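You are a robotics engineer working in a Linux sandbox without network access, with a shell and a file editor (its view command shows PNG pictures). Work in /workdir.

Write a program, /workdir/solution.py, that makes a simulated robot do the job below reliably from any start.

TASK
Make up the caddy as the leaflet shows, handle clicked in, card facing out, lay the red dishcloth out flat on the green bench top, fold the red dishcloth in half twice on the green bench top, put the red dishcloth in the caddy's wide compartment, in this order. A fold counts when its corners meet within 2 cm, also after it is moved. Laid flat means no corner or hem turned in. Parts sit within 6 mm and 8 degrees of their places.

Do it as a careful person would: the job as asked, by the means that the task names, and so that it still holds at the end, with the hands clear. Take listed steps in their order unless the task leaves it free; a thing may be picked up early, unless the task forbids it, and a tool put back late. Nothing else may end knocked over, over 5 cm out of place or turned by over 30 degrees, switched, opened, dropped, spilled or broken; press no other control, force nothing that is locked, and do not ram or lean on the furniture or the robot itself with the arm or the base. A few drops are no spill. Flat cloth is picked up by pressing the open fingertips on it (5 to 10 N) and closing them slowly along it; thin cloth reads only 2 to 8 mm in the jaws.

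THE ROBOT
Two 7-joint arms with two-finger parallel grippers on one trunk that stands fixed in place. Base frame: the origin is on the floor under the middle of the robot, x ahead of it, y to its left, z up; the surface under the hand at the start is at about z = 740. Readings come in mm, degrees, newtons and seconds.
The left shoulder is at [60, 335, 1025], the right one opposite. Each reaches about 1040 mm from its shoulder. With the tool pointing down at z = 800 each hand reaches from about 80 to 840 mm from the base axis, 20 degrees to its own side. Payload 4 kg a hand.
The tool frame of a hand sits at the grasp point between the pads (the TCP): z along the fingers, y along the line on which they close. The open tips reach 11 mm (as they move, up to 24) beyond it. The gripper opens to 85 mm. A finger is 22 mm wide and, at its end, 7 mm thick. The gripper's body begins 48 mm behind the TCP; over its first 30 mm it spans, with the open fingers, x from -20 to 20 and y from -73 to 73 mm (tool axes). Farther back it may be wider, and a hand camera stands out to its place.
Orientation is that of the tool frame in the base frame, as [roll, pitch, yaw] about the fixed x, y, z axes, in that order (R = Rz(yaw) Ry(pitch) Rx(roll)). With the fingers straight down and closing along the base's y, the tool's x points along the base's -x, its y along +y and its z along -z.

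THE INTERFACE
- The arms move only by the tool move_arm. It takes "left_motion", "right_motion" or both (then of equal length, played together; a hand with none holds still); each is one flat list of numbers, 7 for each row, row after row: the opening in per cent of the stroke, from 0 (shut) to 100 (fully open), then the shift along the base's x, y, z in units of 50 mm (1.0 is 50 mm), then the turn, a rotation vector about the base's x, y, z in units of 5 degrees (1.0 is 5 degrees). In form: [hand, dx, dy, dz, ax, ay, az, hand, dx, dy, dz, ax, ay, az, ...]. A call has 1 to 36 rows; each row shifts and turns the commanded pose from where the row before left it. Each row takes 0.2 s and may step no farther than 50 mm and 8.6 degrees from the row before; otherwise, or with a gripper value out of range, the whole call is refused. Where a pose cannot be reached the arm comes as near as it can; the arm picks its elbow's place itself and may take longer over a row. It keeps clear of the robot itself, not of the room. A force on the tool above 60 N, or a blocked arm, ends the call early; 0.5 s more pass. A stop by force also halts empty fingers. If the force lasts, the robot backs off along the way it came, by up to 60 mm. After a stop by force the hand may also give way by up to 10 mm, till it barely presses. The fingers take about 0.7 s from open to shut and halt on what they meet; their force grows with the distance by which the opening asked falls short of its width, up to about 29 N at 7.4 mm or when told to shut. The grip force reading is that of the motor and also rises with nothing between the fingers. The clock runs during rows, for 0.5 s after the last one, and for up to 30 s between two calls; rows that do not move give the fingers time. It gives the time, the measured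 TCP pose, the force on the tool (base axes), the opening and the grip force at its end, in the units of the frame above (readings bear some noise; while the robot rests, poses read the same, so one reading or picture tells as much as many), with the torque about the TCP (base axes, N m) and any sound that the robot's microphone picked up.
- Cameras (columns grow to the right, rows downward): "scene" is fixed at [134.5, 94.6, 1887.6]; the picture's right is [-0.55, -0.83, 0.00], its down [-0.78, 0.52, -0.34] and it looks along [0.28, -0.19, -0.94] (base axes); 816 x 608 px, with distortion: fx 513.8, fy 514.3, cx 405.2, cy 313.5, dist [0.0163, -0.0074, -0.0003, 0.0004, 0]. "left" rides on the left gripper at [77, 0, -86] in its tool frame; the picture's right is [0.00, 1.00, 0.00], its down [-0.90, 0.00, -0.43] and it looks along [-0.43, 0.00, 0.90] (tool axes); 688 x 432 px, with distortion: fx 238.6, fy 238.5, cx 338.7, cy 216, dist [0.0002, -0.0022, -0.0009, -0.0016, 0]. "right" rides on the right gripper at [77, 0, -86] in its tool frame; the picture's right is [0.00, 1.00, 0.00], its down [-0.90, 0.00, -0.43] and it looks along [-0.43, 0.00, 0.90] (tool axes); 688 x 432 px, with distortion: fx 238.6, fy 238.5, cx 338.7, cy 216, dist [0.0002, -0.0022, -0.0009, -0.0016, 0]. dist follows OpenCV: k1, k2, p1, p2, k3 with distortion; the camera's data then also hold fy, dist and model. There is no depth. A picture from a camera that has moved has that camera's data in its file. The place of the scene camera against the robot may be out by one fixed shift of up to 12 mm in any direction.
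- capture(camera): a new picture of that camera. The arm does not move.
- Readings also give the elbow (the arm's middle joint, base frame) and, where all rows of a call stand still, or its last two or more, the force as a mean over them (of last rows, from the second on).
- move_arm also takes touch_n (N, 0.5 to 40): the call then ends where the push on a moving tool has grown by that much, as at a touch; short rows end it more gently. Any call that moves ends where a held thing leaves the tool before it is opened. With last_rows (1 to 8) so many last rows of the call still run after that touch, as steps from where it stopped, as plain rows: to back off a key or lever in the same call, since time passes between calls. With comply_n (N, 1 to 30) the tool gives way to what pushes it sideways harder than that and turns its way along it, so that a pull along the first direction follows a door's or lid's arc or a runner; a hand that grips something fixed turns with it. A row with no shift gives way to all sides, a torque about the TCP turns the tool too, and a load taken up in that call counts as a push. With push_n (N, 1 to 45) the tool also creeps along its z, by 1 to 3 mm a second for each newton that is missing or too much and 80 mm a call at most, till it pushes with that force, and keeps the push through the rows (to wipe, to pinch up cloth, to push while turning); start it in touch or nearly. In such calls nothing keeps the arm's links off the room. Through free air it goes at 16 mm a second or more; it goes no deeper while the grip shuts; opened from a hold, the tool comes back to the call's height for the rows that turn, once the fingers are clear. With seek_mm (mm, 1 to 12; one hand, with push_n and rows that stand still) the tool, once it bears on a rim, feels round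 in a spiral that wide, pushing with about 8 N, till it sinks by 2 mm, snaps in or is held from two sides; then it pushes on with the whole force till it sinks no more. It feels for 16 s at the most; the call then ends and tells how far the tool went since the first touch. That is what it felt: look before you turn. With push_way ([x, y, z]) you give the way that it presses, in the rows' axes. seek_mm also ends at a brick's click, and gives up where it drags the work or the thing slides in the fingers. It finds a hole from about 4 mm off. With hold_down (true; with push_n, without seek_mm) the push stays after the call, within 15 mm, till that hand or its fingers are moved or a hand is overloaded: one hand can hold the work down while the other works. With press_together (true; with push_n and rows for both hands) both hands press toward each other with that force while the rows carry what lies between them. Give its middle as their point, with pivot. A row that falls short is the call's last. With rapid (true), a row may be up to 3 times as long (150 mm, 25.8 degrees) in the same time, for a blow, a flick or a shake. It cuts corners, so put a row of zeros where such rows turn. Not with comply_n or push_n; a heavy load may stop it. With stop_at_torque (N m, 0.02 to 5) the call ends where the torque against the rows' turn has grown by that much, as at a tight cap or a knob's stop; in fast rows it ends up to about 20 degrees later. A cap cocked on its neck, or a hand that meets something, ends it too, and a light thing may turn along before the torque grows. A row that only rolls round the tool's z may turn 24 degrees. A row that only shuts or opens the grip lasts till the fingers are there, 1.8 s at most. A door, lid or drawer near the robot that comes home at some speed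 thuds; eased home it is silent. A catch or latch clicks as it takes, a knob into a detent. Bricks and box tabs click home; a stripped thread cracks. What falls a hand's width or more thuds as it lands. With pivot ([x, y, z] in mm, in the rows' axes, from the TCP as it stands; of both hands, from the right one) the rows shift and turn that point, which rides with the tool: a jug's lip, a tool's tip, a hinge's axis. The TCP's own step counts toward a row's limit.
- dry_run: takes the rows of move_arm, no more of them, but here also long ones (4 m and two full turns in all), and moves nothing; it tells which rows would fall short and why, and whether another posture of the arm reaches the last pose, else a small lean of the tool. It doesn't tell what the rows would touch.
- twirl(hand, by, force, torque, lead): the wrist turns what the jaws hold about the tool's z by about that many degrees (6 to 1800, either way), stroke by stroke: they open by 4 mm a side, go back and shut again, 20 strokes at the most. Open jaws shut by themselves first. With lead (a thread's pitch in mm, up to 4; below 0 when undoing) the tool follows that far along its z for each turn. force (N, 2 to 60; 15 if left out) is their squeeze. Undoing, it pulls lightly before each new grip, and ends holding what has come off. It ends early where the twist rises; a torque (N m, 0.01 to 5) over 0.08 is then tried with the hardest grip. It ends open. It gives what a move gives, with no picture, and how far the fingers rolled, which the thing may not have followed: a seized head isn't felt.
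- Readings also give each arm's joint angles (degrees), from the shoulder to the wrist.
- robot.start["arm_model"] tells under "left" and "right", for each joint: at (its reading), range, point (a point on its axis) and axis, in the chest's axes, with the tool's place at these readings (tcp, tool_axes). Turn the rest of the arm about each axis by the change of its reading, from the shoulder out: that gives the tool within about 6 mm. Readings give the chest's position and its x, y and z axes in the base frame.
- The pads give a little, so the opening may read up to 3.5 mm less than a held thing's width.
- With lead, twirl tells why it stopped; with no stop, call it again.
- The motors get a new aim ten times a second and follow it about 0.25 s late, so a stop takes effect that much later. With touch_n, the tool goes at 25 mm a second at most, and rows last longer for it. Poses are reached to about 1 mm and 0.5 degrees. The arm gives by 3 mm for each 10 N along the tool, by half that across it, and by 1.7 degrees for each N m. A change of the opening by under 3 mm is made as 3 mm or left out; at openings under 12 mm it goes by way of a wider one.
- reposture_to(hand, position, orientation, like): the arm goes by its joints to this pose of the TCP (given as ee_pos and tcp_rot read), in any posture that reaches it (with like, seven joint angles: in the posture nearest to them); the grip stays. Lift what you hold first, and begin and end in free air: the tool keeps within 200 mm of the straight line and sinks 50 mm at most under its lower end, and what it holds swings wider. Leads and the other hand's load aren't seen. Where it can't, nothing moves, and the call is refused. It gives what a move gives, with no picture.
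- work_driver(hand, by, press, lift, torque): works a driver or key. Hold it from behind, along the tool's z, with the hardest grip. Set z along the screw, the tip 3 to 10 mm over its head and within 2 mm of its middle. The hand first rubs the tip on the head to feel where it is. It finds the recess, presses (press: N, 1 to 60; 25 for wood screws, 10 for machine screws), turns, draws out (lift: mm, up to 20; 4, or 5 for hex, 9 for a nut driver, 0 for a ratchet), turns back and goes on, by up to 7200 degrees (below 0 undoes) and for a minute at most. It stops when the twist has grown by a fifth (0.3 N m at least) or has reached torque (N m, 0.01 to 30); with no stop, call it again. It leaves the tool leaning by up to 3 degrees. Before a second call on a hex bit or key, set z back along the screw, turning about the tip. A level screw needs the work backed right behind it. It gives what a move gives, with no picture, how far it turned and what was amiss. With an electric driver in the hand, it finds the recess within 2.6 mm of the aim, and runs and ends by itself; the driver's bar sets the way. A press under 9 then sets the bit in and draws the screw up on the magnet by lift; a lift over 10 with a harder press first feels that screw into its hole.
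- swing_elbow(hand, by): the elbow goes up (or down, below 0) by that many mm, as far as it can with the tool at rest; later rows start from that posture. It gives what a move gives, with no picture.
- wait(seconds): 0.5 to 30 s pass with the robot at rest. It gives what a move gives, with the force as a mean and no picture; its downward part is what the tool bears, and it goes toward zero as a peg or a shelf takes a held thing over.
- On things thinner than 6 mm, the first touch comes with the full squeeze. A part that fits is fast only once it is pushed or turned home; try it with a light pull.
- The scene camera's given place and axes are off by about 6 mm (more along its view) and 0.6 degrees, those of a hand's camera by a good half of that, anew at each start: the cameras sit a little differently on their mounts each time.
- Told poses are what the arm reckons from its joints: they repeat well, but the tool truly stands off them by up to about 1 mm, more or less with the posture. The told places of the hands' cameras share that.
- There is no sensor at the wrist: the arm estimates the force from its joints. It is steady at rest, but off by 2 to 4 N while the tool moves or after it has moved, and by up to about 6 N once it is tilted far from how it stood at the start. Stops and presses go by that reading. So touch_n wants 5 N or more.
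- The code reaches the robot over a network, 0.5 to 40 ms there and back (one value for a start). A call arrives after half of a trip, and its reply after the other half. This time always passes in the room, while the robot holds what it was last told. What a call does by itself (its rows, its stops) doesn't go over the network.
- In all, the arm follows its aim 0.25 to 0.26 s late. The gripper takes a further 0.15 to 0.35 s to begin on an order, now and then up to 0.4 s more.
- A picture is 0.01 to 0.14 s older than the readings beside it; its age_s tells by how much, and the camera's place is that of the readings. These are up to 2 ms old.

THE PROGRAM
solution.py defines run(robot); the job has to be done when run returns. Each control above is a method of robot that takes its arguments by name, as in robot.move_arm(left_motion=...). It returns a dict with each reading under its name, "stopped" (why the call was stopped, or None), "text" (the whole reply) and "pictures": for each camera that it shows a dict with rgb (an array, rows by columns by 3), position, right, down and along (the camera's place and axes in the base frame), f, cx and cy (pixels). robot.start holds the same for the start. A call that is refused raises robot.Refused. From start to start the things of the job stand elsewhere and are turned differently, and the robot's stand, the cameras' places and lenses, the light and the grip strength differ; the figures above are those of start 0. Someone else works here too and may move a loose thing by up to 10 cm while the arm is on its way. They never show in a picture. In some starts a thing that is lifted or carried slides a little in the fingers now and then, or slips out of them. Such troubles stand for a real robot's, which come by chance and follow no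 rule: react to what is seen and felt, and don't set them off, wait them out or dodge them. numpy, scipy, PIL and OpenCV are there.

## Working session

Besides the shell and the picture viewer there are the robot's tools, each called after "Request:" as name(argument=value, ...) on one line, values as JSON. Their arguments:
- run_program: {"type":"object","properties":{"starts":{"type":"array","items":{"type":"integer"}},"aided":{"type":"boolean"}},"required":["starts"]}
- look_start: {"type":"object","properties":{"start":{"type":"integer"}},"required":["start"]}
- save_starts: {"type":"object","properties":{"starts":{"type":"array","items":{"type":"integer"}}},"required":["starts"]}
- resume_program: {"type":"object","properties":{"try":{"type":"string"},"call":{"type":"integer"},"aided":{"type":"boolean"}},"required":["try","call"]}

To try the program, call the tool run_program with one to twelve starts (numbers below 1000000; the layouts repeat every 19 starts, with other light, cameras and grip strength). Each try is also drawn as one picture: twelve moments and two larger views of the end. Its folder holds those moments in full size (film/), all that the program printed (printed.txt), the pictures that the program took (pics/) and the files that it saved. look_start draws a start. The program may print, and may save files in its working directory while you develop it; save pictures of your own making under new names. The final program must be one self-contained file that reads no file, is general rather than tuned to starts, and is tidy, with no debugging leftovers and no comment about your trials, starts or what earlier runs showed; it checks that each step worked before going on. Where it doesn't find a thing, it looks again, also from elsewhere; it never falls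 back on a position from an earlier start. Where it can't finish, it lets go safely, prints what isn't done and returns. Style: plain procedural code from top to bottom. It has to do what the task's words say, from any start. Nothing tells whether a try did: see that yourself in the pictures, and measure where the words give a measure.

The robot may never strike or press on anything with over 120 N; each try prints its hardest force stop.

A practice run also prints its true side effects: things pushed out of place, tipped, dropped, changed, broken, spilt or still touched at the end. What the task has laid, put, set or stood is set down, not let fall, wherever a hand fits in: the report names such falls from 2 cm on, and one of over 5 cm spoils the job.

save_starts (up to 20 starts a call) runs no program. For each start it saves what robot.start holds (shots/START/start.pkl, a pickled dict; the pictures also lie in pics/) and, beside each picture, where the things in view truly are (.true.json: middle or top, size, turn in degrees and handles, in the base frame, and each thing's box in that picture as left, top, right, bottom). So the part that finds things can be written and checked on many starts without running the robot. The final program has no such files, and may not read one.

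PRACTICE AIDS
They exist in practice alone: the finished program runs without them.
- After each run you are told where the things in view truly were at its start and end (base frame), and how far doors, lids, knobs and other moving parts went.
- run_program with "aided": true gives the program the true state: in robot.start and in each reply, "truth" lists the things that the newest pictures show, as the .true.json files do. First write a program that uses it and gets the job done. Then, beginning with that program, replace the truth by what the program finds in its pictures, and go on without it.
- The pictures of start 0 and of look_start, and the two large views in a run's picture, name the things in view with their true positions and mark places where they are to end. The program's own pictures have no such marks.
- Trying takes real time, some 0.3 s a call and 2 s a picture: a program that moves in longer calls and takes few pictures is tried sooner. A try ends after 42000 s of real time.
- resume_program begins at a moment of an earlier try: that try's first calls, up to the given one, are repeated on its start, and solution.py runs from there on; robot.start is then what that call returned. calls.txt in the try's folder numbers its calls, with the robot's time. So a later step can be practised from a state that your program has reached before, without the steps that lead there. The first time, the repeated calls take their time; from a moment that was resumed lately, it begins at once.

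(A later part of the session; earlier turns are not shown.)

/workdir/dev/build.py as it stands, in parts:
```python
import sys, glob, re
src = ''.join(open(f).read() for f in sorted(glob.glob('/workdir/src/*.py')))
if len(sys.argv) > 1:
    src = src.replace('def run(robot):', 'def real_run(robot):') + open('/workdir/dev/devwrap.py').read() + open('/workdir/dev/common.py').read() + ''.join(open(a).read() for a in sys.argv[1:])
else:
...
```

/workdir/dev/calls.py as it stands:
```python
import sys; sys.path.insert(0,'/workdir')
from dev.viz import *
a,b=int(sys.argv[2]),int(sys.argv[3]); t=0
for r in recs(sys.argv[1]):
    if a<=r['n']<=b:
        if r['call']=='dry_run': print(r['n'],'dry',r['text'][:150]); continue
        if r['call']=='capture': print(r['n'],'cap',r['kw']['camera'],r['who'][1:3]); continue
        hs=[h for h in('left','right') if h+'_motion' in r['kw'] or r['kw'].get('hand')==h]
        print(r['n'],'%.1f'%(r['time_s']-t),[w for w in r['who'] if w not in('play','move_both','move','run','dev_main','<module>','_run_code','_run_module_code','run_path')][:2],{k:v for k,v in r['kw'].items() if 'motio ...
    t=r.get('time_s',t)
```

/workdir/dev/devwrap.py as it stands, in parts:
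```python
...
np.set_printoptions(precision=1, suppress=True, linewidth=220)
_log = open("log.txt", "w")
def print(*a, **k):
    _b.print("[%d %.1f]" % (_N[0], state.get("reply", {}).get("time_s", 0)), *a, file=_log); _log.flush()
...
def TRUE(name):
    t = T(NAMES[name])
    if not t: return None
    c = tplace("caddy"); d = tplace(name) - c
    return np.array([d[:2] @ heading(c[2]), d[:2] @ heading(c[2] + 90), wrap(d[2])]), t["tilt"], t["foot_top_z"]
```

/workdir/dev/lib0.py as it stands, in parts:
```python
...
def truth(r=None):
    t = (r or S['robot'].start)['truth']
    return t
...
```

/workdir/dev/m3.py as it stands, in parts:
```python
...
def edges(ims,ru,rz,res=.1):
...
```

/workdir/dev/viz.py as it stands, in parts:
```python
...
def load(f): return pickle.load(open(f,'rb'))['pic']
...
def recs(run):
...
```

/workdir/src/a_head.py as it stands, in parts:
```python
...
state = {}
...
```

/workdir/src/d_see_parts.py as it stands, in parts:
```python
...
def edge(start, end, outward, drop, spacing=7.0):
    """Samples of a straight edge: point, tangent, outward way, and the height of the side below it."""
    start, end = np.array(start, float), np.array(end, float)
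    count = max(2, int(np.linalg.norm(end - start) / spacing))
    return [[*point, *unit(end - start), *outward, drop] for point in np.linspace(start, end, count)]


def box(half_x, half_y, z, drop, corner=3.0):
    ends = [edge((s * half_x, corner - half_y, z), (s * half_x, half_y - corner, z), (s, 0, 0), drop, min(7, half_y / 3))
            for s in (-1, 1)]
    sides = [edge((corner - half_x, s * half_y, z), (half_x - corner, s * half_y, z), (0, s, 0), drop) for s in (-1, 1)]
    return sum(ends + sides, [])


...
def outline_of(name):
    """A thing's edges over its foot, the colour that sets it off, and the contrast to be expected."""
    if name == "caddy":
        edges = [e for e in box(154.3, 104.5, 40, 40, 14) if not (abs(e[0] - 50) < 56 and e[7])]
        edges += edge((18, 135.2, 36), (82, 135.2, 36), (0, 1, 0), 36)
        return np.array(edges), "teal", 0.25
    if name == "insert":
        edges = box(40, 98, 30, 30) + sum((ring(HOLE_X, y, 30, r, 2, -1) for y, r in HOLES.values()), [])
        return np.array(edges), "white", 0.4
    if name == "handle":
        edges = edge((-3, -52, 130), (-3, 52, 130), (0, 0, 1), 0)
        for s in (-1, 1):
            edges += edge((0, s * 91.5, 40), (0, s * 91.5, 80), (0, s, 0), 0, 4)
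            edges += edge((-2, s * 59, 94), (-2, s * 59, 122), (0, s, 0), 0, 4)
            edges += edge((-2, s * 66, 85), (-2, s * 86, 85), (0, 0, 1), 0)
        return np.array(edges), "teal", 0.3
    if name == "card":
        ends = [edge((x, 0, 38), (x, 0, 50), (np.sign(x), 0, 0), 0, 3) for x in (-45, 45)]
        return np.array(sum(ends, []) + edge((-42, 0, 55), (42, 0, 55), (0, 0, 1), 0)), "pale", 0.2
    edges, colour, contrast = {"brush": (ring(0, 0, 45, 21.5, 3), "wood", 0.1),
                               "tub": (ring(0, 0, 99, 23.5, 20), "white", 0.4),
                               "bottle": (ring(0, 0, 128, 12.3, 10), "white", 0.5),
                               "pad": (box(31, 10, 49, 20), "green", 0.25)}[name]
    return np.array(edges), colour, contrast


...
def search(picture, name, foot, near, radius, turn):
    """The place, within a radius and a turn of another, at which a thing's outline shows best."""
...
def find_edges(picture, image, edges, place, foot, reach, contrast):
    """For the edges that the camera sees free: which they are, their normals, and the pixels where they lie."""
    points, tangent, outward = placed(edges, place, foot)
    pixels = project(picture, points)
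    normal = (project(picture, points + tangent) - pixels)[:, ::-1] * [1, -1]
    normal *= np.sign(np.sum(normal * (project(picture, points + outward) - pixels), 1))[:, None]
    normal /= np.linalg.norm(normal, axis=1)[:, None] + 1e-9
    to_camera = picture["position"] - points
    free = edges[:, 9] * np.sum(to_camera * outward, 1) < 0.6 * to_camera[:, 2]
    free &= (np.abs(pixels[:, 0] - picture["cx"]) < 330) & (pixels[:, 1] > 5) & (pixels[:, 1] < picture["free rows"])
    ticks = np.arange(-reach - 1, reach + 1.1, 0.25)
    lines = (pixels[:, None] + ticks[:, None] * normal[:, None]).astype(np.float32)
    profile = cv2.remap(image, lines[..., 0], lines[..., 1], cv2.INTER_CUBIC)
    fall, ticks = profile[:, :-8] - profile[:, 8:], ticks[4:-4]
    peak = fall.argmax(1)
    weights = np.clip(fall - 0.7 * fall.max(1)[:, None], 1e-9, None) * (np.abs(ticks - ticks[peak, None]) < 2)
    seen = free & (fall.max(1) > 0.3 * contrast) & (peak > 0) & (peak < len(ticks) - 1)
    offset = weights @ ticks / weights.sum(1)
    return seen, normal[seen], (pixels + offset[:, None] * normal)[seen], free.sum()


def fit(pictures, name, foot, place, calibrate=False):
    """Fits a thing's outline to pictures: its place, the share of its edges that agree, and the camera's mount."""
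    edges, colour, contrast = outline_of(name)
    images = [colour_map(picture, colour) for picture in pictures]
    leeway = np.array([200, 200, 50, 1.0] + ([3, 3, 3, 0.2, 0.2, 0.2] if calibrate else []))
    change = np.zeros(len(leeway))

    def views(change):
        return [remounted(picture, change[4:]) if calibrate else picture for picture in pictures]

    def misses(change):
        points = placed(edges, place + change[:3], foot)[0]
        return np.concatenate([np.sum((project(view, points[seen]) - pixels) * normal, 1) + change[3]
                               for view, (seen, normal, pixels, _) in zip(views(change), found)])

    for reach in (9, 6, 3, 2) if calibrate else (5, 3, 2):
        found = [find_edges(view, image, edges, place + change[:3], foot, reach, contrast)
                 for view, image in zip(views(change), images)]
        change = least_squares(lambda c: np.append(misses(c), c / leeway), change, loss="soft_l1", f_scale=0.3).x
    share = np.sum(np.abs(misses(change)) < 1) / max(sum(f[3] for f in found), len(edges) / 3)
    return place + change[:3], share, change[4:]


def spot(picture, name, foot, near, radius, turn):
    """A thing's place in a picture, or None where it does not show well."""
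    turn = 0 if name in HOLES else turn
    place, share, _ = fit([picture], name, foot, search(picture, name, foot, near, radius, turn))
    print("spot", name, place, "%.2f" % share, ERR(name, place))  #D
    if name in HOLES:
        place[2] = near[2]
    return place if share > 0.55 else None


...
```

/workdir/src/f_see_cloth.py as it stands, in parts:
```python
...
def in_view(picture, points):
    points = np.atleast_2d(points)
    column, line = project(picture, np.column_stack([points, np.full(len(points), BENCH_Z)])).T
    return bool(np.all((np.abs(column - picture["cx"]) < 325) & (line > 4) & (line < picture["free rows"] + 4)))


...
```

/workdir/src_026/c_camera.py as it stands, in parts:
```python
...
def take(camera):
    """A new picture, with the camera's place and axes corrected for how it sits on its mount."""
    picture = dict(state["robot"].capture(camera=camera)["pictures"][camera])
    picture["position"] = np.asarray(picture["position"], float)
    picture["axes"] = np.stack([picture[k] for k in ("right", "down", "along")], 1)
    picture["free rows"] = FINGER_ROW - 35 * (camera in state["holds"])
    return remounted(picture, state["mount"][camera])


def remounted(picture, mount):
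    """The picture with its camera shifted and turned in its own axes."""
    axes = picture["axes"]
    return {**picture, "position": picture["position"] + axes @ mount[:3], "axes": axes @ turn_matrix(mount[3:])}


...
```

View /workdir/pics/a.png

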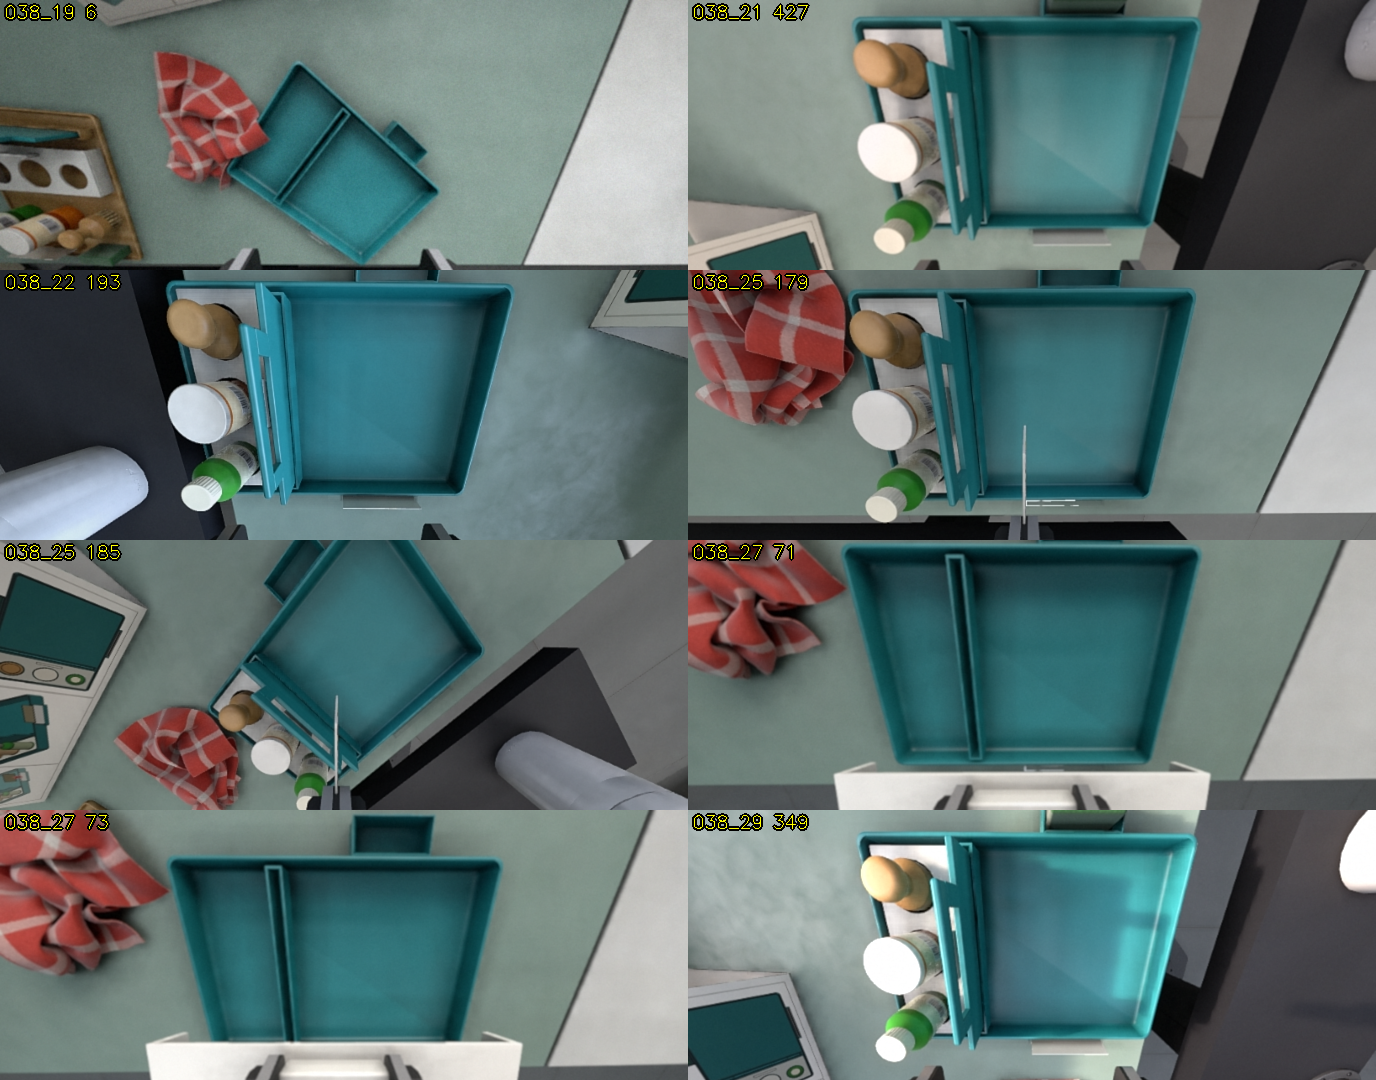

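```bash
cd /workdir; grep -n -A14 "===== card" runs/038_start20/log.txt | cut -c1-200; n=$(grep "===== card" runs/038_start20/log.txt | sed 's/\[\([0-9]*\).*/\1/'); python dev/calls.py runs/038_start20 $((n-3)) $((n+9)) j | cut -c1-330; echo; grep -n -A14 "===== pad" runs/038_start28/log.txt | cut -c1-200;  n=$(grep "===== pad" runs/038_start28/log.txt | sed 's/\[\([0-9]*\).*/\1/'); python dev/calls.py runs/038_start28 $((n)) $((n+12)) j | cut -c1-330
```

```text
43:[119 205.9] ===== card
44-[121 209.2] spot card [262.4 320.5 -89.8] 1.00 [0.4 1.5 0.2]
45-[124 214.1] grip card 0.0 [ 1.1 -0.1 21.3 -0.3 -0.2  0.1]
46-[128 218.1] spot card [262.5 320.3 -89.8] 1.00 [0.5 1.3 0.2]
47-[131 222.0] grip card 0.0 [ 1.   0.6 22.2  0.3  0.2  0. ]
48-[135 225.7] spot card [262.2 320.4 -89.8] 1.00 [0.2 1.4 0.2]
49-[138 229.6] grip card 0.0 [ 1.4  0.  20.4 -0.1 -0.2 -0. ]
50-[142 233.5] spot card [262.7 320.3 -89.7] 1.00 [0.7 1.3 0.3]
51-[145 237.5] grip card 0.0 [ 1.3  0.1 21.1 -0.1 -0.3 -0. ]
52-[149 241.1] spot card [262.4 320.3 -89.8] 1.00 [0.4 1.3 0.2]
53-[152 245.1] grip card 0.0 [ 1.4 -0.1 22.7  0.2  0.3  0.1]
54-[156 248.8] spot card [262.4 320.3 -89.7] 1.00 [0.4 1.3 0.3]
55-[159 253.1] grip card 0.0 [ 1.1  0.1 21.  -0.1 -0.4 -0. ]
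56-[165 264.2] Stopped, as the card does not go into its place. Not done: making up the caddy; laying the dishcloth out flat; folding it twice; putting it in the caddy.
57-[165 264.2] PARTS {'insert': (array([-109. ,    1.8,   -1. ]), 0, [744.0, 794.0]), 'handle': (array([-58. ,  -0.2,   0. ]), 0, [744.0, 874.0]), 'brush': (array([-113. ,   64.8,   -1. ]), 0, [744.0,
116 3.5 ['lower_into_seat', 'install'] {'touch_n': 6} l n15 [308.9, -101.7, 876.0] w24.8 F[-0.3, -0.7, 4.6] j[31, 46, -52, 89, 39, 64, -1] 
117 1.1 ['grip', 'let_go_of'] {} l n1 [308.6, -101.1, 874.3] w37.6 F[0.2, -1.2, 1.3] j[31, 46, -52, 89, 39, 64, -1] 
118 1.1 ['let_go_of', 'install'] {} l n3 [308.5, -101.2, 909.8] w37.6 F[-0.8, -2.3, 0.0] j[30, 44, -55, 87, 38, 69, 0] 
119 0.7 ['travel', 'let_go_of'] {} l n1 [308.8, -101.0, 939.9] w37.6 F[-1.3, -1.9, 0.1] j[29, 42, -56, 84, 36, 72, 2] 
120 3.3 ['travel', 'go_to'] {} l n13 [329.7, 369.8, 929.8] w37.6 F[0.5, -1.1, 2.5] j[-72, 29, -86, 124, 34, 60, 58] 
121 cap left ['look', 'locate']
122 2.2 ['travel', 'go_to'] {} l n5 [262.8, 320.2, 844.7] w22.8 F[0.4, 0.6, 2.5] j[-54, 30, -76, 144, 49, 40, 28] 
123 1.4 ['pick_up', 'install'] {'touch_n': 8} l n1 [263.5, 320.4, 831.3] w22.8 F[-0.9, -0.9, 1.9] j[-53, 45, -86, 145, 62, 53, 9]  left hand out of reach, approached as far as the arm can: row 1 (row 1: joint 4 at its end (1 is at the shoulder); short by 21.0 mm and 0.0 degrees)
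124 1.3 ['grip', 'pick_up'] {} l n1 [263.5, 320.4, 831.3] w0.0 F[-0.9, -0.9, 1.9] j[-53, 45, -86, 145, 62, 53, 9] 
125 1.5 ['grip', 'pick_up'] {} l n1 [263.5, 320.4, 831.3] w22.8 F[-0.9, -0.9, 1.9] j[-53, 45, -86, 145, 62, 53, 9] 
126 1.2 ['travel', 'pick_up'] {} l n3 [263.7, 320.4, 939.6] w22.8 F[0.5, -1.9, 1.2] j[-60, 45, -100, 124, 34, 80, 32] 
127 1.3 ['travel', 'go_to'] {} l n4 [332.1, 364.2, 930.0] w22.8 F[0.0, -2.2, 1.2] j[-66, 48, -101, 123, 47, 77, 35] 
128 cap left ['look', 'locate']

53:[150 277.7] ===== pad
54-[152 280.4] spot pad [280.4 313.8 -95.4] 1.00 [ 1.4 -0.2  0.6]
55-[155 286.0] grip pad 62.0 [-0.7  0.8  0.1  0.2  0.3  0.1]
56-[158 288.4] STOP stopped in row 7 (left hand): the held thing left the tool; the commanded pose is now the measured one
57-[158 290.6] SLIPPED [317.8  60.8 959.1 217.   -6.1  -1.4] (array([-206.9,  341.8,   54. ]), 130, [480.0, 548.0])
58-[161 294.4] spot pad [380.2  44.3 -95.5] 0.38 [ 267.2 -121.7  164.5]
59-[163 296.1] spot pad [425.7  55.3 -69.5] 0.50 [ 312.7 -110.7 -169.5]
60-[165 298.5] spot pad [ 268.8 -103.9 -180.7] 0.80 [ 155.8 -269.9   79.3]
61-[167 301.3] spot pad [ 250.8 -129.8 -180.5] 0.42 [ 137.8 -295.8   79.5]
62-[169 303.8] spot pad [ 227.7 -149.9 -270. ] 0.42 [ 114.7 -315.9  -10. ]
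63-[171 307.5] spot pad [ 334.8 -130.4 -180.3] 0.40 [ 221.8 -296.4   79.7]
64-[175 317.6] Stopped, as the pad is not to be seen. Not done: making up the caddy; laying the dishcloth out flat; folding it twice; putting it in the caddy.
65-[175 317.6] PARTS {'insert': (array([-110.9,    1.4,    0. ]), 0, [744.0, 794.0]), 'handle': (array([-57.9,  -0.7,   1. ]), 0, [744.0, 874.0]), 'brush': (array([-115. ,   64.3,   -1. ]), 0, [744.0,
150 3.2 ['travel', 'go_to'] {} r n12 [419.8, -536.0, 1000.4] w85.2 F[1.7, 0.2, -0.3] j[-16, 17, 18, 95, -6, 69, 7] 
151 2.7 ['travel', 'go_to'] {} l n11 [246.4, 322.0, 900.3] w14.8 F[1.5, -0.4, -1.1] j[0, 6, -2, 134, 0, 52, 3] 
152 cap left ['look', 'locate']
153 2.0 ['travel', 'go_to'] {} l n6 [281.8, 313.2, 840.3] w84.4 F[0.7, -1.7, -0.5] j[2, 14, -3, 141, 2, 28, 0] 
154 1.9 ['pick_up', 'install'] {'touch_n': 8} l n1 [280.7, 314.4, 805.9] w84.4 F[1.4, -1.8, -0.4] j[3, 21, -2, 144, 2, 17, -1] 
155 1.7 ['grip', 'pick_up'] {} l n1 [280.5, 314.5, 806.1] w62.0 F[1.2, -1.8, -0.1] j[3, 21, -2, 144, 2, 17, -1] 
156 1.1 ['pick_up', 'install'] {} l n3 [281.9, 313.6, 842.0] w62.0 F[0.8, -1.5, -1.3] j[2, 14, -2, 141, 1, 28, 0] 
157 1.3 ['travel', 'pick_up'] {} l n3 [281.1, 313.4, 944.6] w62.0 F[2.3, -1.8, -0.4] j[1, 5, -3, 123, 0, 63, 2] 
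158 2.2 ['travel', 'go_to'] {} l n15 [317.8, 60.8, 959.1] w17.2 F[0.6, -1.1, -0.7] j[59, 17, 22, 105, -12, 64, -68] stopped in row 7 (left hand): the held thing left 
159 1.5 ['grip', 'install'] {} l n1 [317.6, 60.6, 959.2] w76.5 F[0.4, -1.2, -0.3] j[59, 17, 22, 105, -12, 64, -69] 
160 2.3 ['travel', 'go_to'] {} l n9 [269.2, 65.6, 899.7] w76.5 F[-0.5, -0.5, 0.6] j[61, 16, 12, 119, -4, 46, -41] 
161 cap left ['look', 'locate']
162 1.7 ['travel', 'go_to'] {} l n5 [282.5, 64.1, 990.4] w76.5 F[2.2, 0.8, -1.3] j[61, 9, 12, 108, -2, 64, -42] 
```

```bash
cd /workdir; ls runs/038_start28 | grep -v "^p[0-9]"; ls runs/038_start28/film; cat runs/038_start28/printed.txt | head -20; python - <<'E'
import sys; sys.path.insert(0,'/workdir')
from dev.viz import *
for r in recs('runs/038_start28'):
    if 154<=r['n']<=161:
        t=tr(r,'green scouring pad'); print(r['n'],r['call'],r.get('time_s'),t and (t['centre'],t['tilt'],t['yaw']))
        if r['n']==158: print(r['text']); m=np.array(r['kw']['left_motion']).reshape(-1,7); print(np.cumsum(m[:,1:4]*50,0).round())
E
python - <<'E'
import json,glob
for s in range(19):
    T={}
    for f in glob.glob(f'/workdir/shots/{s}/pics/*.true.json'):
        d=json.load(open(f)); d=d if isinstance(d,list) else d.get('things',d)
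        for t in d: T[t['name']]=t
    g=lambda n: [round(v) for v in T[n]['centre'][:2]] if n in T and 'centre' in T[n] else None
    print(s,'card',g('combo price card'),'pad',g('green scouring pad'),'bottle',g('dish gel bottle'),'tray',g('caddy parts tray'),'cloth',g('red dishcloth'),'caddy',g('teal caddy'), [ (n,g(n)) for n in T if 'leaf' in n])
E
```

```text
calls.txt
film
film.png
log.txt
pics
printed.txt
rec.pkl
solution.py
00_0s.png
01_23s.png
02_46s.png
03_64s.png
04_83s.png
05_105s.png
06_135s.png
07_162s.png
08_194s.png
09_231s.png
10_286s.png
11_318s.png
154 move_arm 284.3 ([279.0, 314.0, 771.0], 0, -96.0)
155 move_arm 286.0 ([279.0, 314.0, 771.0], 0, -95.0)
156 move_arm 287.1 ([280.0, 314.0, 807.0], 0, -95.0)
157 move_arm 288.4 ([273.0, 313.0, 910.0], 10, -96.0)
158 move_arm 290.6 ([169.0, 120.0, 514.0], 130, 53.0)
time_s: 290.6
left_ee_pos: [317.8, 60.8, 959.1]
left_tcp_rot: [-177.5, 5.7, 37.1]
left_wrist_force: [0.6, -1.1, -0.7]
left_moment: [0.03, 0.06, -0.04]
left_width: 17.2
left_grasp_force: 1.7
left_joint angles: [59.1, 17.1, 22.4, 104.7, -12.5, 64.0, -68.5]
left_elbow: [130.0, 224.9, 1426.1]
right_ee_pos: [419.3, -535.4, 1000.1]
right_tcp_rot: [180.0, 0.1, -28.8]
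right_wrist_force: [0.1, -0.1, 0.9]
right_moment: [-0.11, 0.04, -0.15]
right_width: 85.2
right_grasp_force: 0.0
right_joint angles: [-16.2, 17.1, 18.2, 95.5, -5.7, 68.4, 6.9]
right_elbow: [179.0, -371.3, 1426.0]
left joints allow a turn about the tool's z of: [330.0, -160.0]
chest position: [0.1, -0.1, 1024.7]
chest axes: [[1.0, -0.0001, 0.0], [0.0001, 1.0, 0.0], [0.0, 0.0, 1.0]]
heard: thud, thud
stopped in row 7 (left hand): the held thing left the tool; the commanded pose is now the measured one
[[   0.    0.   15.]
 [   6.  -44.   15.]
 [  13.  -87.   15.]
 [  19. -131.   15.]
 [  25. -174.   15.]
 [  31. -218.   15.]
 [  38. -261.   15.]
 [  44. -305.   15.]
 [  50. -348.   15.]
 [  57. -392.   15.]
 [  63. -435.   15.]
 [  69. -479.   15.]
 [  75. -523.   15.]
 [  82. -566.   15.]
 [  82. -566.   15.]]
159 move_arm 292.1 ([113.0, 166.0, 56.0], 90, 100.0)
160 move_arm 294.4 ([113.0, 166.0, 56.0], 90, 100.0)
161 capture None ([113.0, 166.0, 56.0], 90, 100.0)
0 card [273, 348] pad [263, 236] bottle [341, 364] tray [386, 289] cloth [490, -12] caddy [429, -233] [('caddy leaflet', [772, -89])]
1 card [262, 320] pad [262, 208] bottle [329, 342] tray [380, 270] cloth [467, 36] caddy [415, -329] [('caddy leaflet', [739, -46])]
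2 card [344, 439] pad [330, 327] bottle [414, 452] tray [455, 375] cloth [535, 90] caddy [476, -231] []
3 card [281, 446] pad [286, 334] bottle [347, 471] tray [400, 402] cloth [417, 52] caddy [438, -163] [('caddy leaflet', [773, 38])]
4 card [285, 427] pad [291, 315] bottle [351, 453] tray [405, 384] cloth [423, 44] caddy [465, -222] []
5 card [272, 428] pad [293, 318] bottle [334, 462] tray [396, 401] cloth [446, 72] caddy [413, -153] [('caddy leaflet', [743, 17])]
6 card [289, 450] pad [280, 338] bottle [357, 467] tray [402, 391] cloth [434, 63] caddy [437, -378] [('caddy leaflet', [694, 124])]
7 card [300, 434] pad [289, 322] bottle [369, 449] tray [412, 373] cloth [494, 119] caddy [451, -239] [('caddy leaflet', [816, 27])]
8 card [368, 499] pad [373, 387] bottle [434, 524] tray [487, 455] cloth [555, 116] caddy [556, -203] []
9 card [290, 425] pad [278, 313] bottle [359, 440] tray [401, 364] cloth [466, 57] caddy [441, -133] [('caddy leaflet', [800, 75])]
10 card [332, 458] pad [319, 347] bottle [401, 473] tray [443, 396] cloth [491, 35] caddy [525, -181] [('caddy leaflet', [845, 15])]
11 card [279, 507] pad [270, 395] bottle [348, 524] tray [392, 449] cloth [465, 91] caddy [415, -249] [('caddy leaflet', [706, 162])]
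12 card [268, 535] pad [278, 423] bottle [332, 563] tray [389, 497] cloth [528, 168] caddy [444, -85] [('caddy leaflet', [784, 92])]
13 card [291, 447] pad [295, 336] bottle [357, 473] tray [410, 403] cloth [513, 39] caddy [419, -128] []
14 card [279, 429] pad [281, 317] bottle [346, 453] tray [398, 382] cloth [473, 61] caddy [471, -188] [('caddy leaflet', [789, 90])]
15 card [291, 430] pad [283, 318] bottle [359, 448] tray [405, 373] cloth [491, 92] caddy [420, -199] [('caddy leaflet', [765, 73])]
16 card [287, 331] pad [274, 220] bottle [356, 346] tray [398, 269] cloth [478, -44] caddy [463, -302] []
17 card [282, 426] pad [293, 315] bottle [347, 455] tray [404, 388] cloth [444, 137] caddy [468, -230] [('caddy leaflet', [812, 9])]
18 card [287, 445] pad [284, 333] bottle [355, 465] tray [404, 392] cloth [473, 18] caddy [441, -238] [('caddy leaflet', [777, 26])]
```

```bash
cd /workdir; ls -d runs/02[1-3]* ; grep -c "===== " runs/023*/log.txt runs/038*/log.txt | tr '\n' ' '; grep -n -i -E "slipped|left the tool|lost its hold" runs/02[3-9]*/log.txt runs/03*/log.txt | cut -c1-170; python - <<'E'
import sys; sys.path.insert(0,'/workdir')
from dev.viz import *
import glob
for run in sorted(glob.glob('runs/023_*')+glob.glob('runs/038_*')):
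    o=[]
    for r in recs(run):
        for l in r.get('text','').split('\n'):
            if l.startswith('heard') and 'thud' in l: o.append((r['n'],l[7:],[w for w in r['who'] if w not in('play','move_both','move')][:2]))
    print(run,o)
E
```

```text
runs/021_start12
runs/021_start18
runs/021_start3
runs/021_start8
runs/022_start10
runs/022_start13
runs/022_start18
runs/022_start8
runs/023_start0
runs/023_start1
runs/023_start12
runs/023_start16
runs/023_start17
runs/023_start2
runs/023_start5
runs/023_start8
runs/023_start0/log.txt:2 runs/023_start1/log.txt:2 runs/023_start12/log.txt:2 runs/023_start16/log.txt:2 runs/023_start17/log.txt:7 runs/023_start2/log.txt:2 runs/023_start5/log.txt:6 runs/023_start8/log.txt:2 runs/038_start19/log.txt:0 runs/038_start20/log.txt:6 runs/038_start21/log.txt:7 runs/038_start22/log.txt:6 runs/038_start23/log.txt:7 runs/038_start24/log.txt:7 runs/038_start25/log.txt:6 runs/038_start26/log.txt:7 runs/038_start27/log.txt:1 runs/038_start28/log.txt:7 runs/038_start29/log.txt:7 runs/038_start30/log.txt:7 runs/023_start16/log.txt:14:[48 100.3] STOP stopped in row 3 (left hand): the held thing left the tool; the commanded pose is now the measured one
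runs/023_start16/log.txt:15:[49 102.4] SLIPPED (array([-579. ,   86.2,   84. ]), 0, [746.0, 796.0])
runs/023_start5/log.txt:37:[103 188.3] STOP stopped in row 3 (left hand): the held thing left the tool; the commanded pose is now the measured one
runs/023_start5/log.txt:38:[104 190.3] SLIPPED (array([-547. ,  -31.8,    9. ]), 0, [746.0, 846.0])
runs/024_start12/log.txt:44:[108 222.6] SLIPPED
runs/024_start12/log.txt:57:[133 275.3] SLIPPED
runs/026_start5/log.txt:73:[192 413.2] STOP stopped in row 2 (right hand): the held thing left the tool; the commanded pose is now the measured one
runs/026_start5/log.txt:88:    raise Slipped("the fingers get no hold of the dishcloth")
runs/026_start5/log.txt:89:<run_path>.Slipped: the fingers get no hold of the dishcloth
runs/026_start8/log.txt:62:[160 353.3] STOP stopped in row 3 (right hand): the held thing left the tool; the commanded pose is now the measured one
runs/038_start24/log.txt:75:[205 381.4] SETBACK the left hand lost its hold
runs/038_start26/log.txt:330:[578 1160.9] STOP stopped in row 3 (right hand): the held thing left the tool; the commanded pose is now the measured one
runs/038_start26/log.txt:342:[596 1202.9] STOP stopped in row 3 (right hand): the held thing left the tool; the commanded pose is now the measured one
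runs/038_start26/log.txt:590:[965 2003.7] STOP stopped in row 3 (right hand): the held thing left the tool; the commanded pose is now the measured one
runs/038_start26/log.txt:602:[983 2044.2] STOP stopped in row 3 (right hand): the held thing left the tool; the commanded pose is now the measured one
runs/038_start28/log.txt:56:[158 288.4] STOP stopped in row 7 (left hand): the held thing left the tool; the commanded pose is now the measured one
runs/038_start28/log.txt:57:[158 290.6] SLIPPED [317.8  60.8 959.1 217.   -6.1  -1.4] (array([-206.9,  341.8,   54. ]), 130, [480.0, 548.0])
runs/038_start30/log.txt:47:[130 245.8] STOP stopped in row 16 (left hand): the held thing left the tool; the commanded pose is now the measured one
runs/038_start30/log.txt:48:[130 250.0] SLIPPED [ 261.  -219.3  869.2   89.7    0.     0.4] (array([  49. , -109.2,   -1. ]), 1, [752.0, 807.0])
runs/038_start30/log.txt:152:[316 627.4] STOP stopped in row 3 (left hand): the held thing left the tool; the commanded pose is now the measured one
runs/023_start0 []
runs/023_start1 []
runs/023_start12 []
runs/023_start16 []
runs/023_start17 []
runs/023_start2 []
runs/023_start5 []
runs/023_start8 []
runs/038_start19 []
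runs/038_start20 []
runs/038_start21 []
runs/038_start22 []
runs/038_start23 []
runs/038_start24 []
runs/038_start25 []
runs/038_start26 []
runs/038_start27 []
runs/038_start28 [(158, 'thud, thud', ['travel', 'go_to']), (159, 'thud', ['grip', 'install'])]
runs/038_start29 []
runs/038_start30 []
```

```bash
cd /workdir; cat dev/ed.py; cp -r src src_038; python dev/calls.py runs/038_start29 362 366 | cut -c1-300; python dev/calls.py runs/038_start30 126 143 | cut -c1-260; sed -n 44,56p runs/038_start30/log.txt | cut -c1-200
```

```text
def sub(f, a, b):
    s=open(f).read(); assert s.count(a)==1, (f,a,s.count(a)); open(f,'w').write(s.replace(a,b))
def cut(f, a, b, new):
    s=open(f).read(); i=s.index(a); j=s.index(b,i) if b else len(s); open(f,'w').write(s[:i]+new+s[j:])
A,B,C,D,E,F,G=['/workdir/src/'+n+'.py' for n in 'a_head b_motion c_camera d_see_parts e_assembly f_see_cloth g_cloth'.split()]
362 4.5 ['carry', 'stow'] {} l n20 [419.9, -162.6, 778.4] w4.2 F[0.2, 1.6, 2.1] j r n20 [421.1, -278.1, 778.1] w9.5 F[-0.1, 1.5, 0.3] j 
363 1.6 ['release', 'stow'] {} l n5 [425.2, -163.0, 782.3] w31.9 F[0.5, 2.9, -2.1] j r n5 [426.3, -278.2, 781.7] w32.3 F[1.3, -0.7, -0.2] j 
364 1.8 ['release', 'stow'] {} l n6 [430.4, -162.9, 929.7] w31.9 F[1.5, 0.7, -2.1] j r n6 [430.9, -278.1, 930.8] w32.3 F[3.4, 0.1, 0.1] j 
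365 4.4 ['travel', 'go_to'] {} l n19 [420.4, 534.9, 999.9] w31.9 F[0.6, 1.6, -2.3] j 
366 3.5 ['travel', 'go_to'] {} r n15 [352.3, -221.0, 979.6] w85.1 F[2.5, -1.5, 1.7] j 
126 1.1 ['pick_up', 'install'] {} l n3 [278.8, 507.4, 845.6] w0.8 F[-0.5, -0.9, -1.8] j 
127 1.4 ['travel', 'pick_up'] {} l n3 [279.1, 507.5, 949.5] w0.8 F[-1.3, 0.1, -0.4] j 
128 4.5 ['travel', 'go_to'] {} l n18 [332.1, -171.2, 958.9] w0.8 F[0.5, -0.1, 0.0] j 
129 cap left ['look', 'locate']
130 4.2 ['travel', 'go_to'] {} l n16 [261.0, -219.3, 869.2] w0.0 F[-2.0, 1.1, 0.3] j stopped in row 16 (left hand): the held thing left
131 1.1 ['grip', 'install'] {} l n1 [261.1, -219.4, 869.2] w14.8 F[-2.0, 1.0, 0.1] j 
132 1.5 ['travel', 'go_to'] {} l n5 [334.5, -179.8, 930.3] w14.8 F[1.0, -0.9, 0.4] j 
133 cap left ['look', 'locate']
134 1.6 ['travel', 'go_to'] {} l n4 [341.7, -229.6, 930.0] w14.8 F[0.0, -0.3, 0.0] j 
135 cap left ['look', 'locate']
136 1.5 ['travel', 'go_to'] {} l n4 [329.8, -175.0, 929.6] w14.8 F[0.7, -1.2, 0.8] j 
137 cap left ['look', 'locate']
138 2.1 ['travel', 'go_to'] {} l n5 [260.6, -219.9, 845.3] w22.8 F[-1.1, 0.5, -0.5] j 
139 1.9 ['pick_up', 'install'] {'touch_n': 8} l n1 [260.0, -218.9, 809.6] w22.8 F[1.1, 0.7, 0.1] j 
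140 1.3 ['grip', 'pick_up'] {} l n1 [259.9, -218.8, 809.5] w0.8 F[0.9, 0.8, 0.5] j 
141 1.1 ['pick_up', 'install'] {} l n3 [260.0, -220.3, 845.7] w0.8 F[0.8, -1.8, -1.6] j 
142 1.2 ['travel', 'pick_up'] {} l n3 [260.0, -219.2, 948.9] w0.8 F[-0.4, 0.7, 0.2] j 
143 3.3 ['travel', 'go_to'] {} l n14 [333.8, -170.0, 960.2] w0.8 F[-1.2, -1.7, 0.6] j 
[122 233.3] spot card [278.8 507.1 -94.1] 1.00 [-0.2  0.1 -0.1]
[125 238.8] grip card 0.8 [ 0.  -0.  -0.3  0.1  0.1 -0. ]
[129 245.8] spot caddy [ 370.5 -169.9  -90.5] 0.79 [ 0.2  1.1 -0.5]
[130 245.8] STOP stopped in row 16 (left hand): the held thing left the tool; the commanded pose is now the measured one
[130 250.0] SLIPPED [ 261.  -219.3  869.2   89.7    0.     0.4] (array([  49. , -109.2,   -1. ]), 1, [752.0, 807.0])
[133 252.6] spot card [ 271.3 -272.   -90.9] 0.60 [ 10.3 -52.    0.1]
[135 254.2] spot card [ 259.5 -217.9  -90.8] 1.00 [-1.5  2.1  0.2]
[137 255.7] spot card [ 260.2 -219.6  -90.9] 1.00 [-0.8  0.4  0.1]
[140 261.0] grip card 0.8 [-0.3  0.8 -0.5 -0.3 -0.1  0.1]
[144 266.6] spot caddy [ 377.4 -168.   -87.9] 0.23 [7.7 2.9 3.1]
[146 268.3] spot caddy [ 369.2 -170.1  -90.9] 0.87 [-0.5  0.8  0.1]
[148 270.1] spot caddy [ 369.4 -170.8  -90.7] 0.54 [-0.3  0.1  0.3]
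[150 272.6] spot caddy [ 369.5 -171.   -91. ] 0.84 [-0.2 -0.1  0. ]
```

```bash
cd /workdir; python - <<'E'
import sys; sys.path.insert(0,'/workdir')
from dev.viz import *
import glob
for run in sorted(glob.glob('runs/023_*')+glob.glob('runs/038_*')+glob.glob('runs/026_*')):
    last={}; o=[]; prev=None
    for r in recs(run):
        who=r['who']
        for t in r.get('truth',[]) or []:
            if 'centre' not in t: continue
            c=np.array(t['centre']); n=t['name']
            if n in last and np.linalg.norm(c-last[n][0])>8 and 'left_ee_pos' in r and prev is not None:
                d=min(np.linalg.norm((np.array(q[h+'_ee_pos'])-cc)[:2]) for h in('left','right') for q in(r,prev) for cc in (c,last[n][0]))
                if d>200 and r['n']-last[n][1]<3: o.append((r['n'],n,(c-last[n][0]).round().tolist(),round(d),[w for w in who if w not in('play','move_both','move','travel','go_to')][:2]))
            last[n]=(c,r['n'])
        if 'left_ee_pos' in r: prev=r
    print(run,o[:4])
E
```

```text
runs/023_start0 []
runs/023_start1 []
runs/023_start12 []
runs/023_start16 []
runs/023_start17 [(215, 'dish gel bottle', [12.0, -265.0, 0.0], 203, ['slide_caddy', 'bring_caddy']), (215, 'scouring powder tub', [13.0, -264.0, 0.0], 204, ['slide_caddy', 'bring_caddy'])]
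runs/023_start2 []
runs/023_start5 []
runs/023_start8 []
runs/026_start0 []
runs/026_start1 []
runs/026_start10 []
runs/026_start12 []
runs/026_start14 []
runs/026_start16 [(66, 'dish gel bottle', [10.0, -9.0, 0.0], 259, ['slide_fingers', 'spread']), (66, 'scouring powder tub', [15.0, -9.0, 0.0], 202, ['slide_fingers', 'spread']), (66, 'combo price card', [12.0, -13.0, 0.0], 284, ['slide_fingers', 'spread']), (66, 'green scouring pad', [18.0, -14.0, 0.0], 223, ['slide_fingers', 'spread'])]
runs/026_start18 []
runs/026_start2 []
runs/026_start3 []
runs/026_start5 [(136, 'caddy leaflet', [13.0, -1.0, 0.0], 226, ['slide_fingers', 'smooth'])]
runs/026_start6 []
runs/026_start8 []
runs/038_start19 []
runs/038_start20 []
runs/038_start21 [(305, 'scouring powder tub', [15.0, -234.0, 0.0], 203, ['slide_caddy', 'bring_caddy'])]
runs/038_start22 []
runs/038_start23 []
runs/038_start24 [(156, 'dish gel bottle', [1.0, -21.0, 1.0], 230, ['slide_caddy', 'bring_caddy']), (156, 'combo price card', [0.0, -22.0, 1.0], 211, ['slide_caddy', 'bring_caddy']), (187, 'scouring powder tub', [14.0, -211.0, 0.0], 202, ['slide_caddy', 'bring_caddy'])]
runs/038_start25 []
runs/038_start26 [(192, 'scouring powder tub', [14.0, -242.0, 0.0], 202, ['slide_caddy', 'bring_caddy'])]
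runs/038_start27 []
runs/038_start28 []
runs/038_start29 [(190, 'dish gel bottle', [-1.0, -27.0, 0.0], 228, ['slide_caddy', 'bring_caddy']), (190, 'combo price card', [-1.0, -28.0, 1.0], 204, ['slide_caddy', 'bring_caddy']), (225, 'dish gel bottle', [15.0, -98.0, 0.0], 200, ['slide_caddy', 'bring_caddy'])]
runs/038_start30 []
```

```bash
cd /workdir; python - <<'E'
import sys; sys.path.insert(0,'/workdir')
from dev.viz import *
import glob,json
for run in sorted(glob.glob('runs/023_*')+glob.glob('runs/038_*')+glob.glob('runs/026_*')):
    s=int(run.split('start')[1])%19
    last={}; o=[]; prev=None
    for f in glob.glob(f'/workdir/shots/{s}/pics/*.true.json'):
        d=json.load(open(f)); d=d if isinstance(d,list) else d.get('things',d)
        for t in d:
            if 'centre' in t: last[t['name']]=(np.array(t['centre']),0)
    low=0
    for r in recs(run):
        who=r['who']
        if 'left_ee_pos' in r and (min(r['left_ee_pos'][2],r['right_ee_pos'][2])<885 or min(r['left_width'],r['right_width'])<5 or 'pick_up' in who or 'lower_into_seat' in who): low=r['n']
        for t in r.get('truth',[]) or []:
            if 'centre' not in t: continue
            c=np.array(t['centre']); n=t['name']
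            if n in last and np.linalg.norm(c-last[n][0])>8 and (low<last[n][1] or low==0) and 'install' not in who: o.append((r['n'],n,(c-last[n][0]).round().tolist()))
            last[n]=(c,r['n'])
    if o: print(run,o[:4])
E
```

```text
runs/023_start2 [(90, 'teal caddy handle', [-30.0, 1.0, 2.0])]
runs/038_start24 [(610, 'red dishcloth', [-215.0, 0.0, 0.0])]
runs/038_start26 [(168, 'green scouring pad', [1.0, 15.0, 92.0]), (170, 'green scouring pad', [-1.0, -12.0, -91.0])]
runs/038_start27 [(72, 'white caddy insert', [27.0, 2.0, 1.0]), (74, 'white caddy insert', [-30.0, -3.0, 0.0]), (76, 'white caddy insert', [29.0, 3.0, -1.0]), (78, 'white caddy insert', [-30.0, -2.0, 1.0])]
runs/038_start29 [(209, 'green scouring pad', [0.0, 15.0, 92.0]), (211, 'green scouring pad', [-1.0, -16.0, -90.0])]
```

```bash
cd /workdir; python - <<'E'
import sys; sys.path.insert(0,'/workdir')
from dev.ed import *
sub(D,'''        edges = [e for e in box(154.3, 104.5, 40, 40, 14) if not (abs(e[0] - 50) < 56 and e[7])]
        edges += edge((18, 135.2, 36), (82, 135.2, 36), (0, 1, 0), 36)
        return np.array(edges), "teal", 0.25
''','''        edges = [e for e in box(154.3, 104.5, 40, 40, 14) if not (abs(e[0] - 50) < 42 and e[7] > 0)]
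        edges += edge((18, 135.2, 36), (82, 135.2, 36), (0, 1, 0), 36, 4)
        for s in (-1, 1):
            edges += edge((50 + s * 36, 114, 36), (50 + s * 36, 131, 36), (s, 0, 0), 36, 4)
        return np.array([e for e in edges if e[0] > -48 or "insert" not in state]), "teal", 0.25
''')
sub(D,"return seen, normal[seen], (pixels + offset[:, None] * normal)[seen], free.sum()","return seen, normal[seen], (pixels + offset[:, None] * normal)[seen], free")
sub(D,'''    share = np.sum(np.abs(misses(change)) < 1) / max(sum(f[3] for f in found), len(edges) / 3)
    return place + change[:3], share, change[4:]
''','''    facing = np.abs(edges[:, 6:9])
    agreeing = (np.abs(misses(change)) < 1) @ np.concatenate([facing[f[0]] for f in found])
    due = np.maximum(sum(f[3] @ facing for f in found), facing.sum(0) / 4)
    return place + change[:3], min(agreeing[due > 0] / due[due > 0]), change[4:]
''')
sub(D,'''its place, the share of its edges that agree, and the camera's mount."""''','''its place, the share of agreeing edges on its worst axis, and the camera's mount."""''')
sub(D,'''search(picture, name, foot, near, radius, turn))
    print''','''search(picture, name, foot, near, radius, turn), not picture["calibrated"])
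    print''')
sub(C,'''    return remounted(picture, state["mount"][camera])''','''    picture["calibrated"] = state["mount"][camera].any()
    return remounted(picture, state["mount"][camera])''')
E
cat > dev/v6.py <<'E'
"""offline check of spot() on recorded pictures: v6.py names runs-glob jitter"""
import sys,re,glob; sys.path.insert(0,'/workdir')
from dev.viz import *
g={}; exec(''.join(open(f).read() for f in sorted(glob.glob('/workdir/src/*.py')))+open('/workdir/dev/devwrap.py').read().replace('_log = open("log.txt", "w")','_log=open("/dev/null","w")'),g)
np.set_printoptions(precision=1,suppress=True,linewidth=200)
rng=np.random.default_rng(0); names=sys.argv[1].split(','); jit=float(sys.argv[3]); res={}
for run in sorted(glob.glob('runs/'+sys.argv[2])):
    log=open(run+'/log.txt').read()
    spots={int(m[1]):m[2] for m in re.finditer(r'\[(\d+) [\d.]+\] spot (\w+)',log)}
    cal={m[2]:(int(m[1]),np.array(m[3].split(),float)) for m in re.finditer(r'\[(\d+) [\d.]+\] calibrate (\w+) \[.*?\] [\d.]+ \[(.*?)\]',log)}
    m=re.search(r'\[(\d+) [\d.]+\] home insert',log); nins=int(m[1]) if m else 1e9
    class R: truth={}
    g['state']['robot']=R; last=None
    for r in recs(run):
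        for t in r.get('truth',[]) or []: R.truth[t['name']]=t
        if 'left_width' in r: last=r
        name=spots.get(r['n'])
        if 'pic' not in r or name not in names: continue
        cam=r['kw']['camera']; p=pic(r); p['calibrated']=cam in cal and cal[cam][0]<r['n']
        hold=last[cam+'_grasp_force']>8
        p['free rows']=245-35*hold
        if p['calibrated']: p=g['remounted'](p,cal[cam][1])
        g['state'].pop('insert',None)
        if r['n']>nins: g['state']['insert']=1
        true=g['tplace'](name); z=R.truth[g['NAMES'][name]]['foot_top_z'][0]
        foot=740 if name=='caddy' else 744 if name=='insert' and r['n']>nins else 746
        if abs(z-foot)>4: continue
        near=true+[*rng.uniform(-jit,jit,2),rng.uniform(-5,5)]
        sv='survey' in r['who']
        pl,sh,_=g['fit']([p],name,foot,g['search'](p,name,foot,near,220 if sv else 100,0 if name in g['HOLES'] else 180 if sv and name=='caddy' else 15),not p['calibrated'])
        e=g['ERR'](name,pl); 
        if name in g['HOLES']: e[2]=0
        key=(name,'survey' if sv else 'hold' if hold else 'free','loaded' if r['n']>nins and name in('caddy','insert') else '')
        res.setdefault(key,[]).append((np.linalg.norm(e[:2]),abs(e[2]),sh))
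        if sh<0.6 or np.linalg.norm(e[:2])>(9 if sv else 3.5): print(run[5:],r['n'],key,e,'%.2f'%sh)
for k,v in res.items():
    v=np.array(v); ok=v[:,2]>0.55; print(k,len(v),'accepted',ok.sum(),'err med/max %.1f %.1f'%(np.median(v[ok,0]),v[ok,0].max()),'yaw %.1f'%v[ok,1].max(),'share med %.2f'%np.median(v[:,2]))
E
time python dev/v6.py caddy '038_*' 50
```

```text
038_start21 140 ('caddy', 'hold', 'loaded') [-4.8 -1.2  0. ] 0.00
038_start23 50 ('caddy', 'hold', '') [-7.2  0.9  0.1] 0.07
038_start23 128 ('caddy', 'hold', 'loaded') [-27.1   0.7   0.1] 0.52
038_start23 132 ('caddy', 'hold', 'loaded') [-27.    0.7   0.1] 0.52
038_start23 136 ('caddy', 'hold', 'loaded') [-26.6  -0.3   0.2] 0.52
038_start25 179 ('caddy', 'hold', 'loaded') [-6.8 -0.2  0. ] 0.00
038_start25 183 ('caddy', 'hold', 'loaded') [-5.3 -0.2  0. ] 0.00
038_start26 128 ('caddy', 'hold', 'loaded') [-27.7   1.4  -0.2] 0.45
038_start26 132 ('caddy', 'hold', 'loaded') [-27.8   1.2  -0.1] 0.52
038_start26 171 ('caddy', 'hold', 'loaded') [-0.8 -3.7 -0.1] 0.00
038_start26 186 ('caddy', 'free', 'loaded') [-3.6 -6.1  0.1] 0.00
038_start27 71 ('caddy', 'hold', '') [23.5  0.1 -0.3] 0.88
038_start27 75 ('caddy', 'hold', '') [23.4  0.  -0.4] 0.88
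038_start27 77 ('caddy', 'hold', '') [-4.1  0.  -0.2] 0.00
038_start27 79 ('caddy', 'hold', '') [23.1 -0.1 -0.4] 0.82
038_start28 67 ('caddy', 'hold', 'loaded') [28.6  0.  -0. ] 0.00
038_start30 129 ('caddy', 'hold', 'loaded') [-10.5   0.4  -0.4] 0.27
038_start30 144 ('caddy', 'hold', 'loaded') [-27.   -0.6   0.3] 0.52
038_start30 148 ('caddy', 'hold', 'loaded') [-27.1  -0.8   0.3] 0.48
038_start30 152 ('caddy', 'hold', 'loaded') [-26.4  -1.5   0.3] 0.52
('caddy', 'survey', '') 15 accepted 15 err med/max 4.2 8.1 yaw 0.6 share med 0.98
('caddy', 'free', '') 24 accepted 24 err med/max 1.8 2.8 yaw 0.7 share med 1.00
('caddy', 'hold', '') 23 accepted 21 err med/max 1.1 23.5 yaw 0.5 share med 1.00
('caddy', 'hold', 'loaded') 49 accepted 35 err med/max 1.0 2.2 yaw 0.5 share med 1.00
('caddy', 'free', 'loaded') 56 accepted 55 err med/max 1.9 3.3 yaw 0.7 share med 1.00
real	0m38.842s
user	0m29.924s
sys	0m8.855s
```

```bash
cd /workdir; time python dev/v6.py insert,handle,brush,tub,bottle,card,pad '038_*' 40; python - <<'E'
import json,glob
for s in range(19):
    T={}
    for f in glob.glob(f'/workdir/shots/{s}/pics/*.true.json'):
        d=json.load(open(f)); d=d if isinstance(d,list) else d.get('things',d)
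        for t in d: T[t['name']]=t
    print(s,T['red dishcloth']['foot_top_z'][1],end='; ')
print(T['caddy parts tray']['foot_top_z'], T['caddy leaflet'])
E
```

```text
038_start20 60 ('handle', 'free', '') [0.9 1.2 0.3] 0.59
038_start20 121 ('card', 'free', '') [-39.4  -6.8  -0. ] 0.12
038_start20 149 ('card', 'free', '') [-38.3 -52.1   0.1] 0.75
038_start21 103 ('handle', 'free', '') [ 1.3 -0.6  0.2] 0.59
038_start21 133 ('handle', 'free', '') [ 1.4 -0.8  0.2] 0.59
038_start21 163 ('handle', 'free', '') [ 1.5 -0.4  0.5] 0.59
038_start21 193 ('handle', 'free', '') [ 1.8 -1.   0.4] 0.59
038_start23 60 ('handle', 'free', '') [0.7 1.  0.6] 0.59
038_start25 81 ('handle', 'free', '') [ 0.6 -1.1 -0.4] 0.59
038_start26 60 ('handle', 'free', '') [-0.8  0.5 -0.3] 0.59
038_start28 60 ('handle', 'free', '') [ 1.2 -0.5 -0.8] 0.59
038_start29 95 ('handle', 'free', '') [ 0.3 -0.  -0.1] 0.59
038_start30 61 ('handle', 'free', '') [ 1.  -1.4 -0.2] 0.59
('insert', 'survey', '') 12 accepted 12 err med/max 4.9 8.5 yaw 0.5 share med 1.00
('insert', 'free', '') 18 accepted 18 err med/max 0.9 2.0 yaw 0.6 share med 1.00
('insert', 'free', 'loaded') 10 accepted 10 err med/max 0.8 2.1 yaw 0.6 share med 1.00
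('handle', 'free', '') 14 accepted 14 err med/max 1.5 2.1 yaw 0.8 share med 0.59
('brush', 'free', '') 10 accepted 10 err med/max 0.8 1.6 yaw 0.0 share med 0.94
('insert', 'hold', 'loaded') 30 accepted 30 err med/max 0.9 1.8 yaw 0.5 share med 0.94
('tub', 'free', '') 10 accepted 10 err med/max 0.9 1.9 yaw 0.0 share med 1.00
('bottle', 'free', '') 10 accepted 10 err med/max 0.8 1.5 yaw 0.0 share med 1.00
('card', 'free', '') 15 accepted 14 err med/max 0.8 64.7 yaw 0.5 share med 1.00
('pad', 'free', '') 7 accepted 7 err med/max 1.1 1.5 yaw 0.6 share med 1.00
real	0m43.397s
user	0m39.203s
sys	0m4.276s
Traceback (most recent call last):
  File "<stdin>", line 7, in <module>
KeyError: 'foot_top_z'
```

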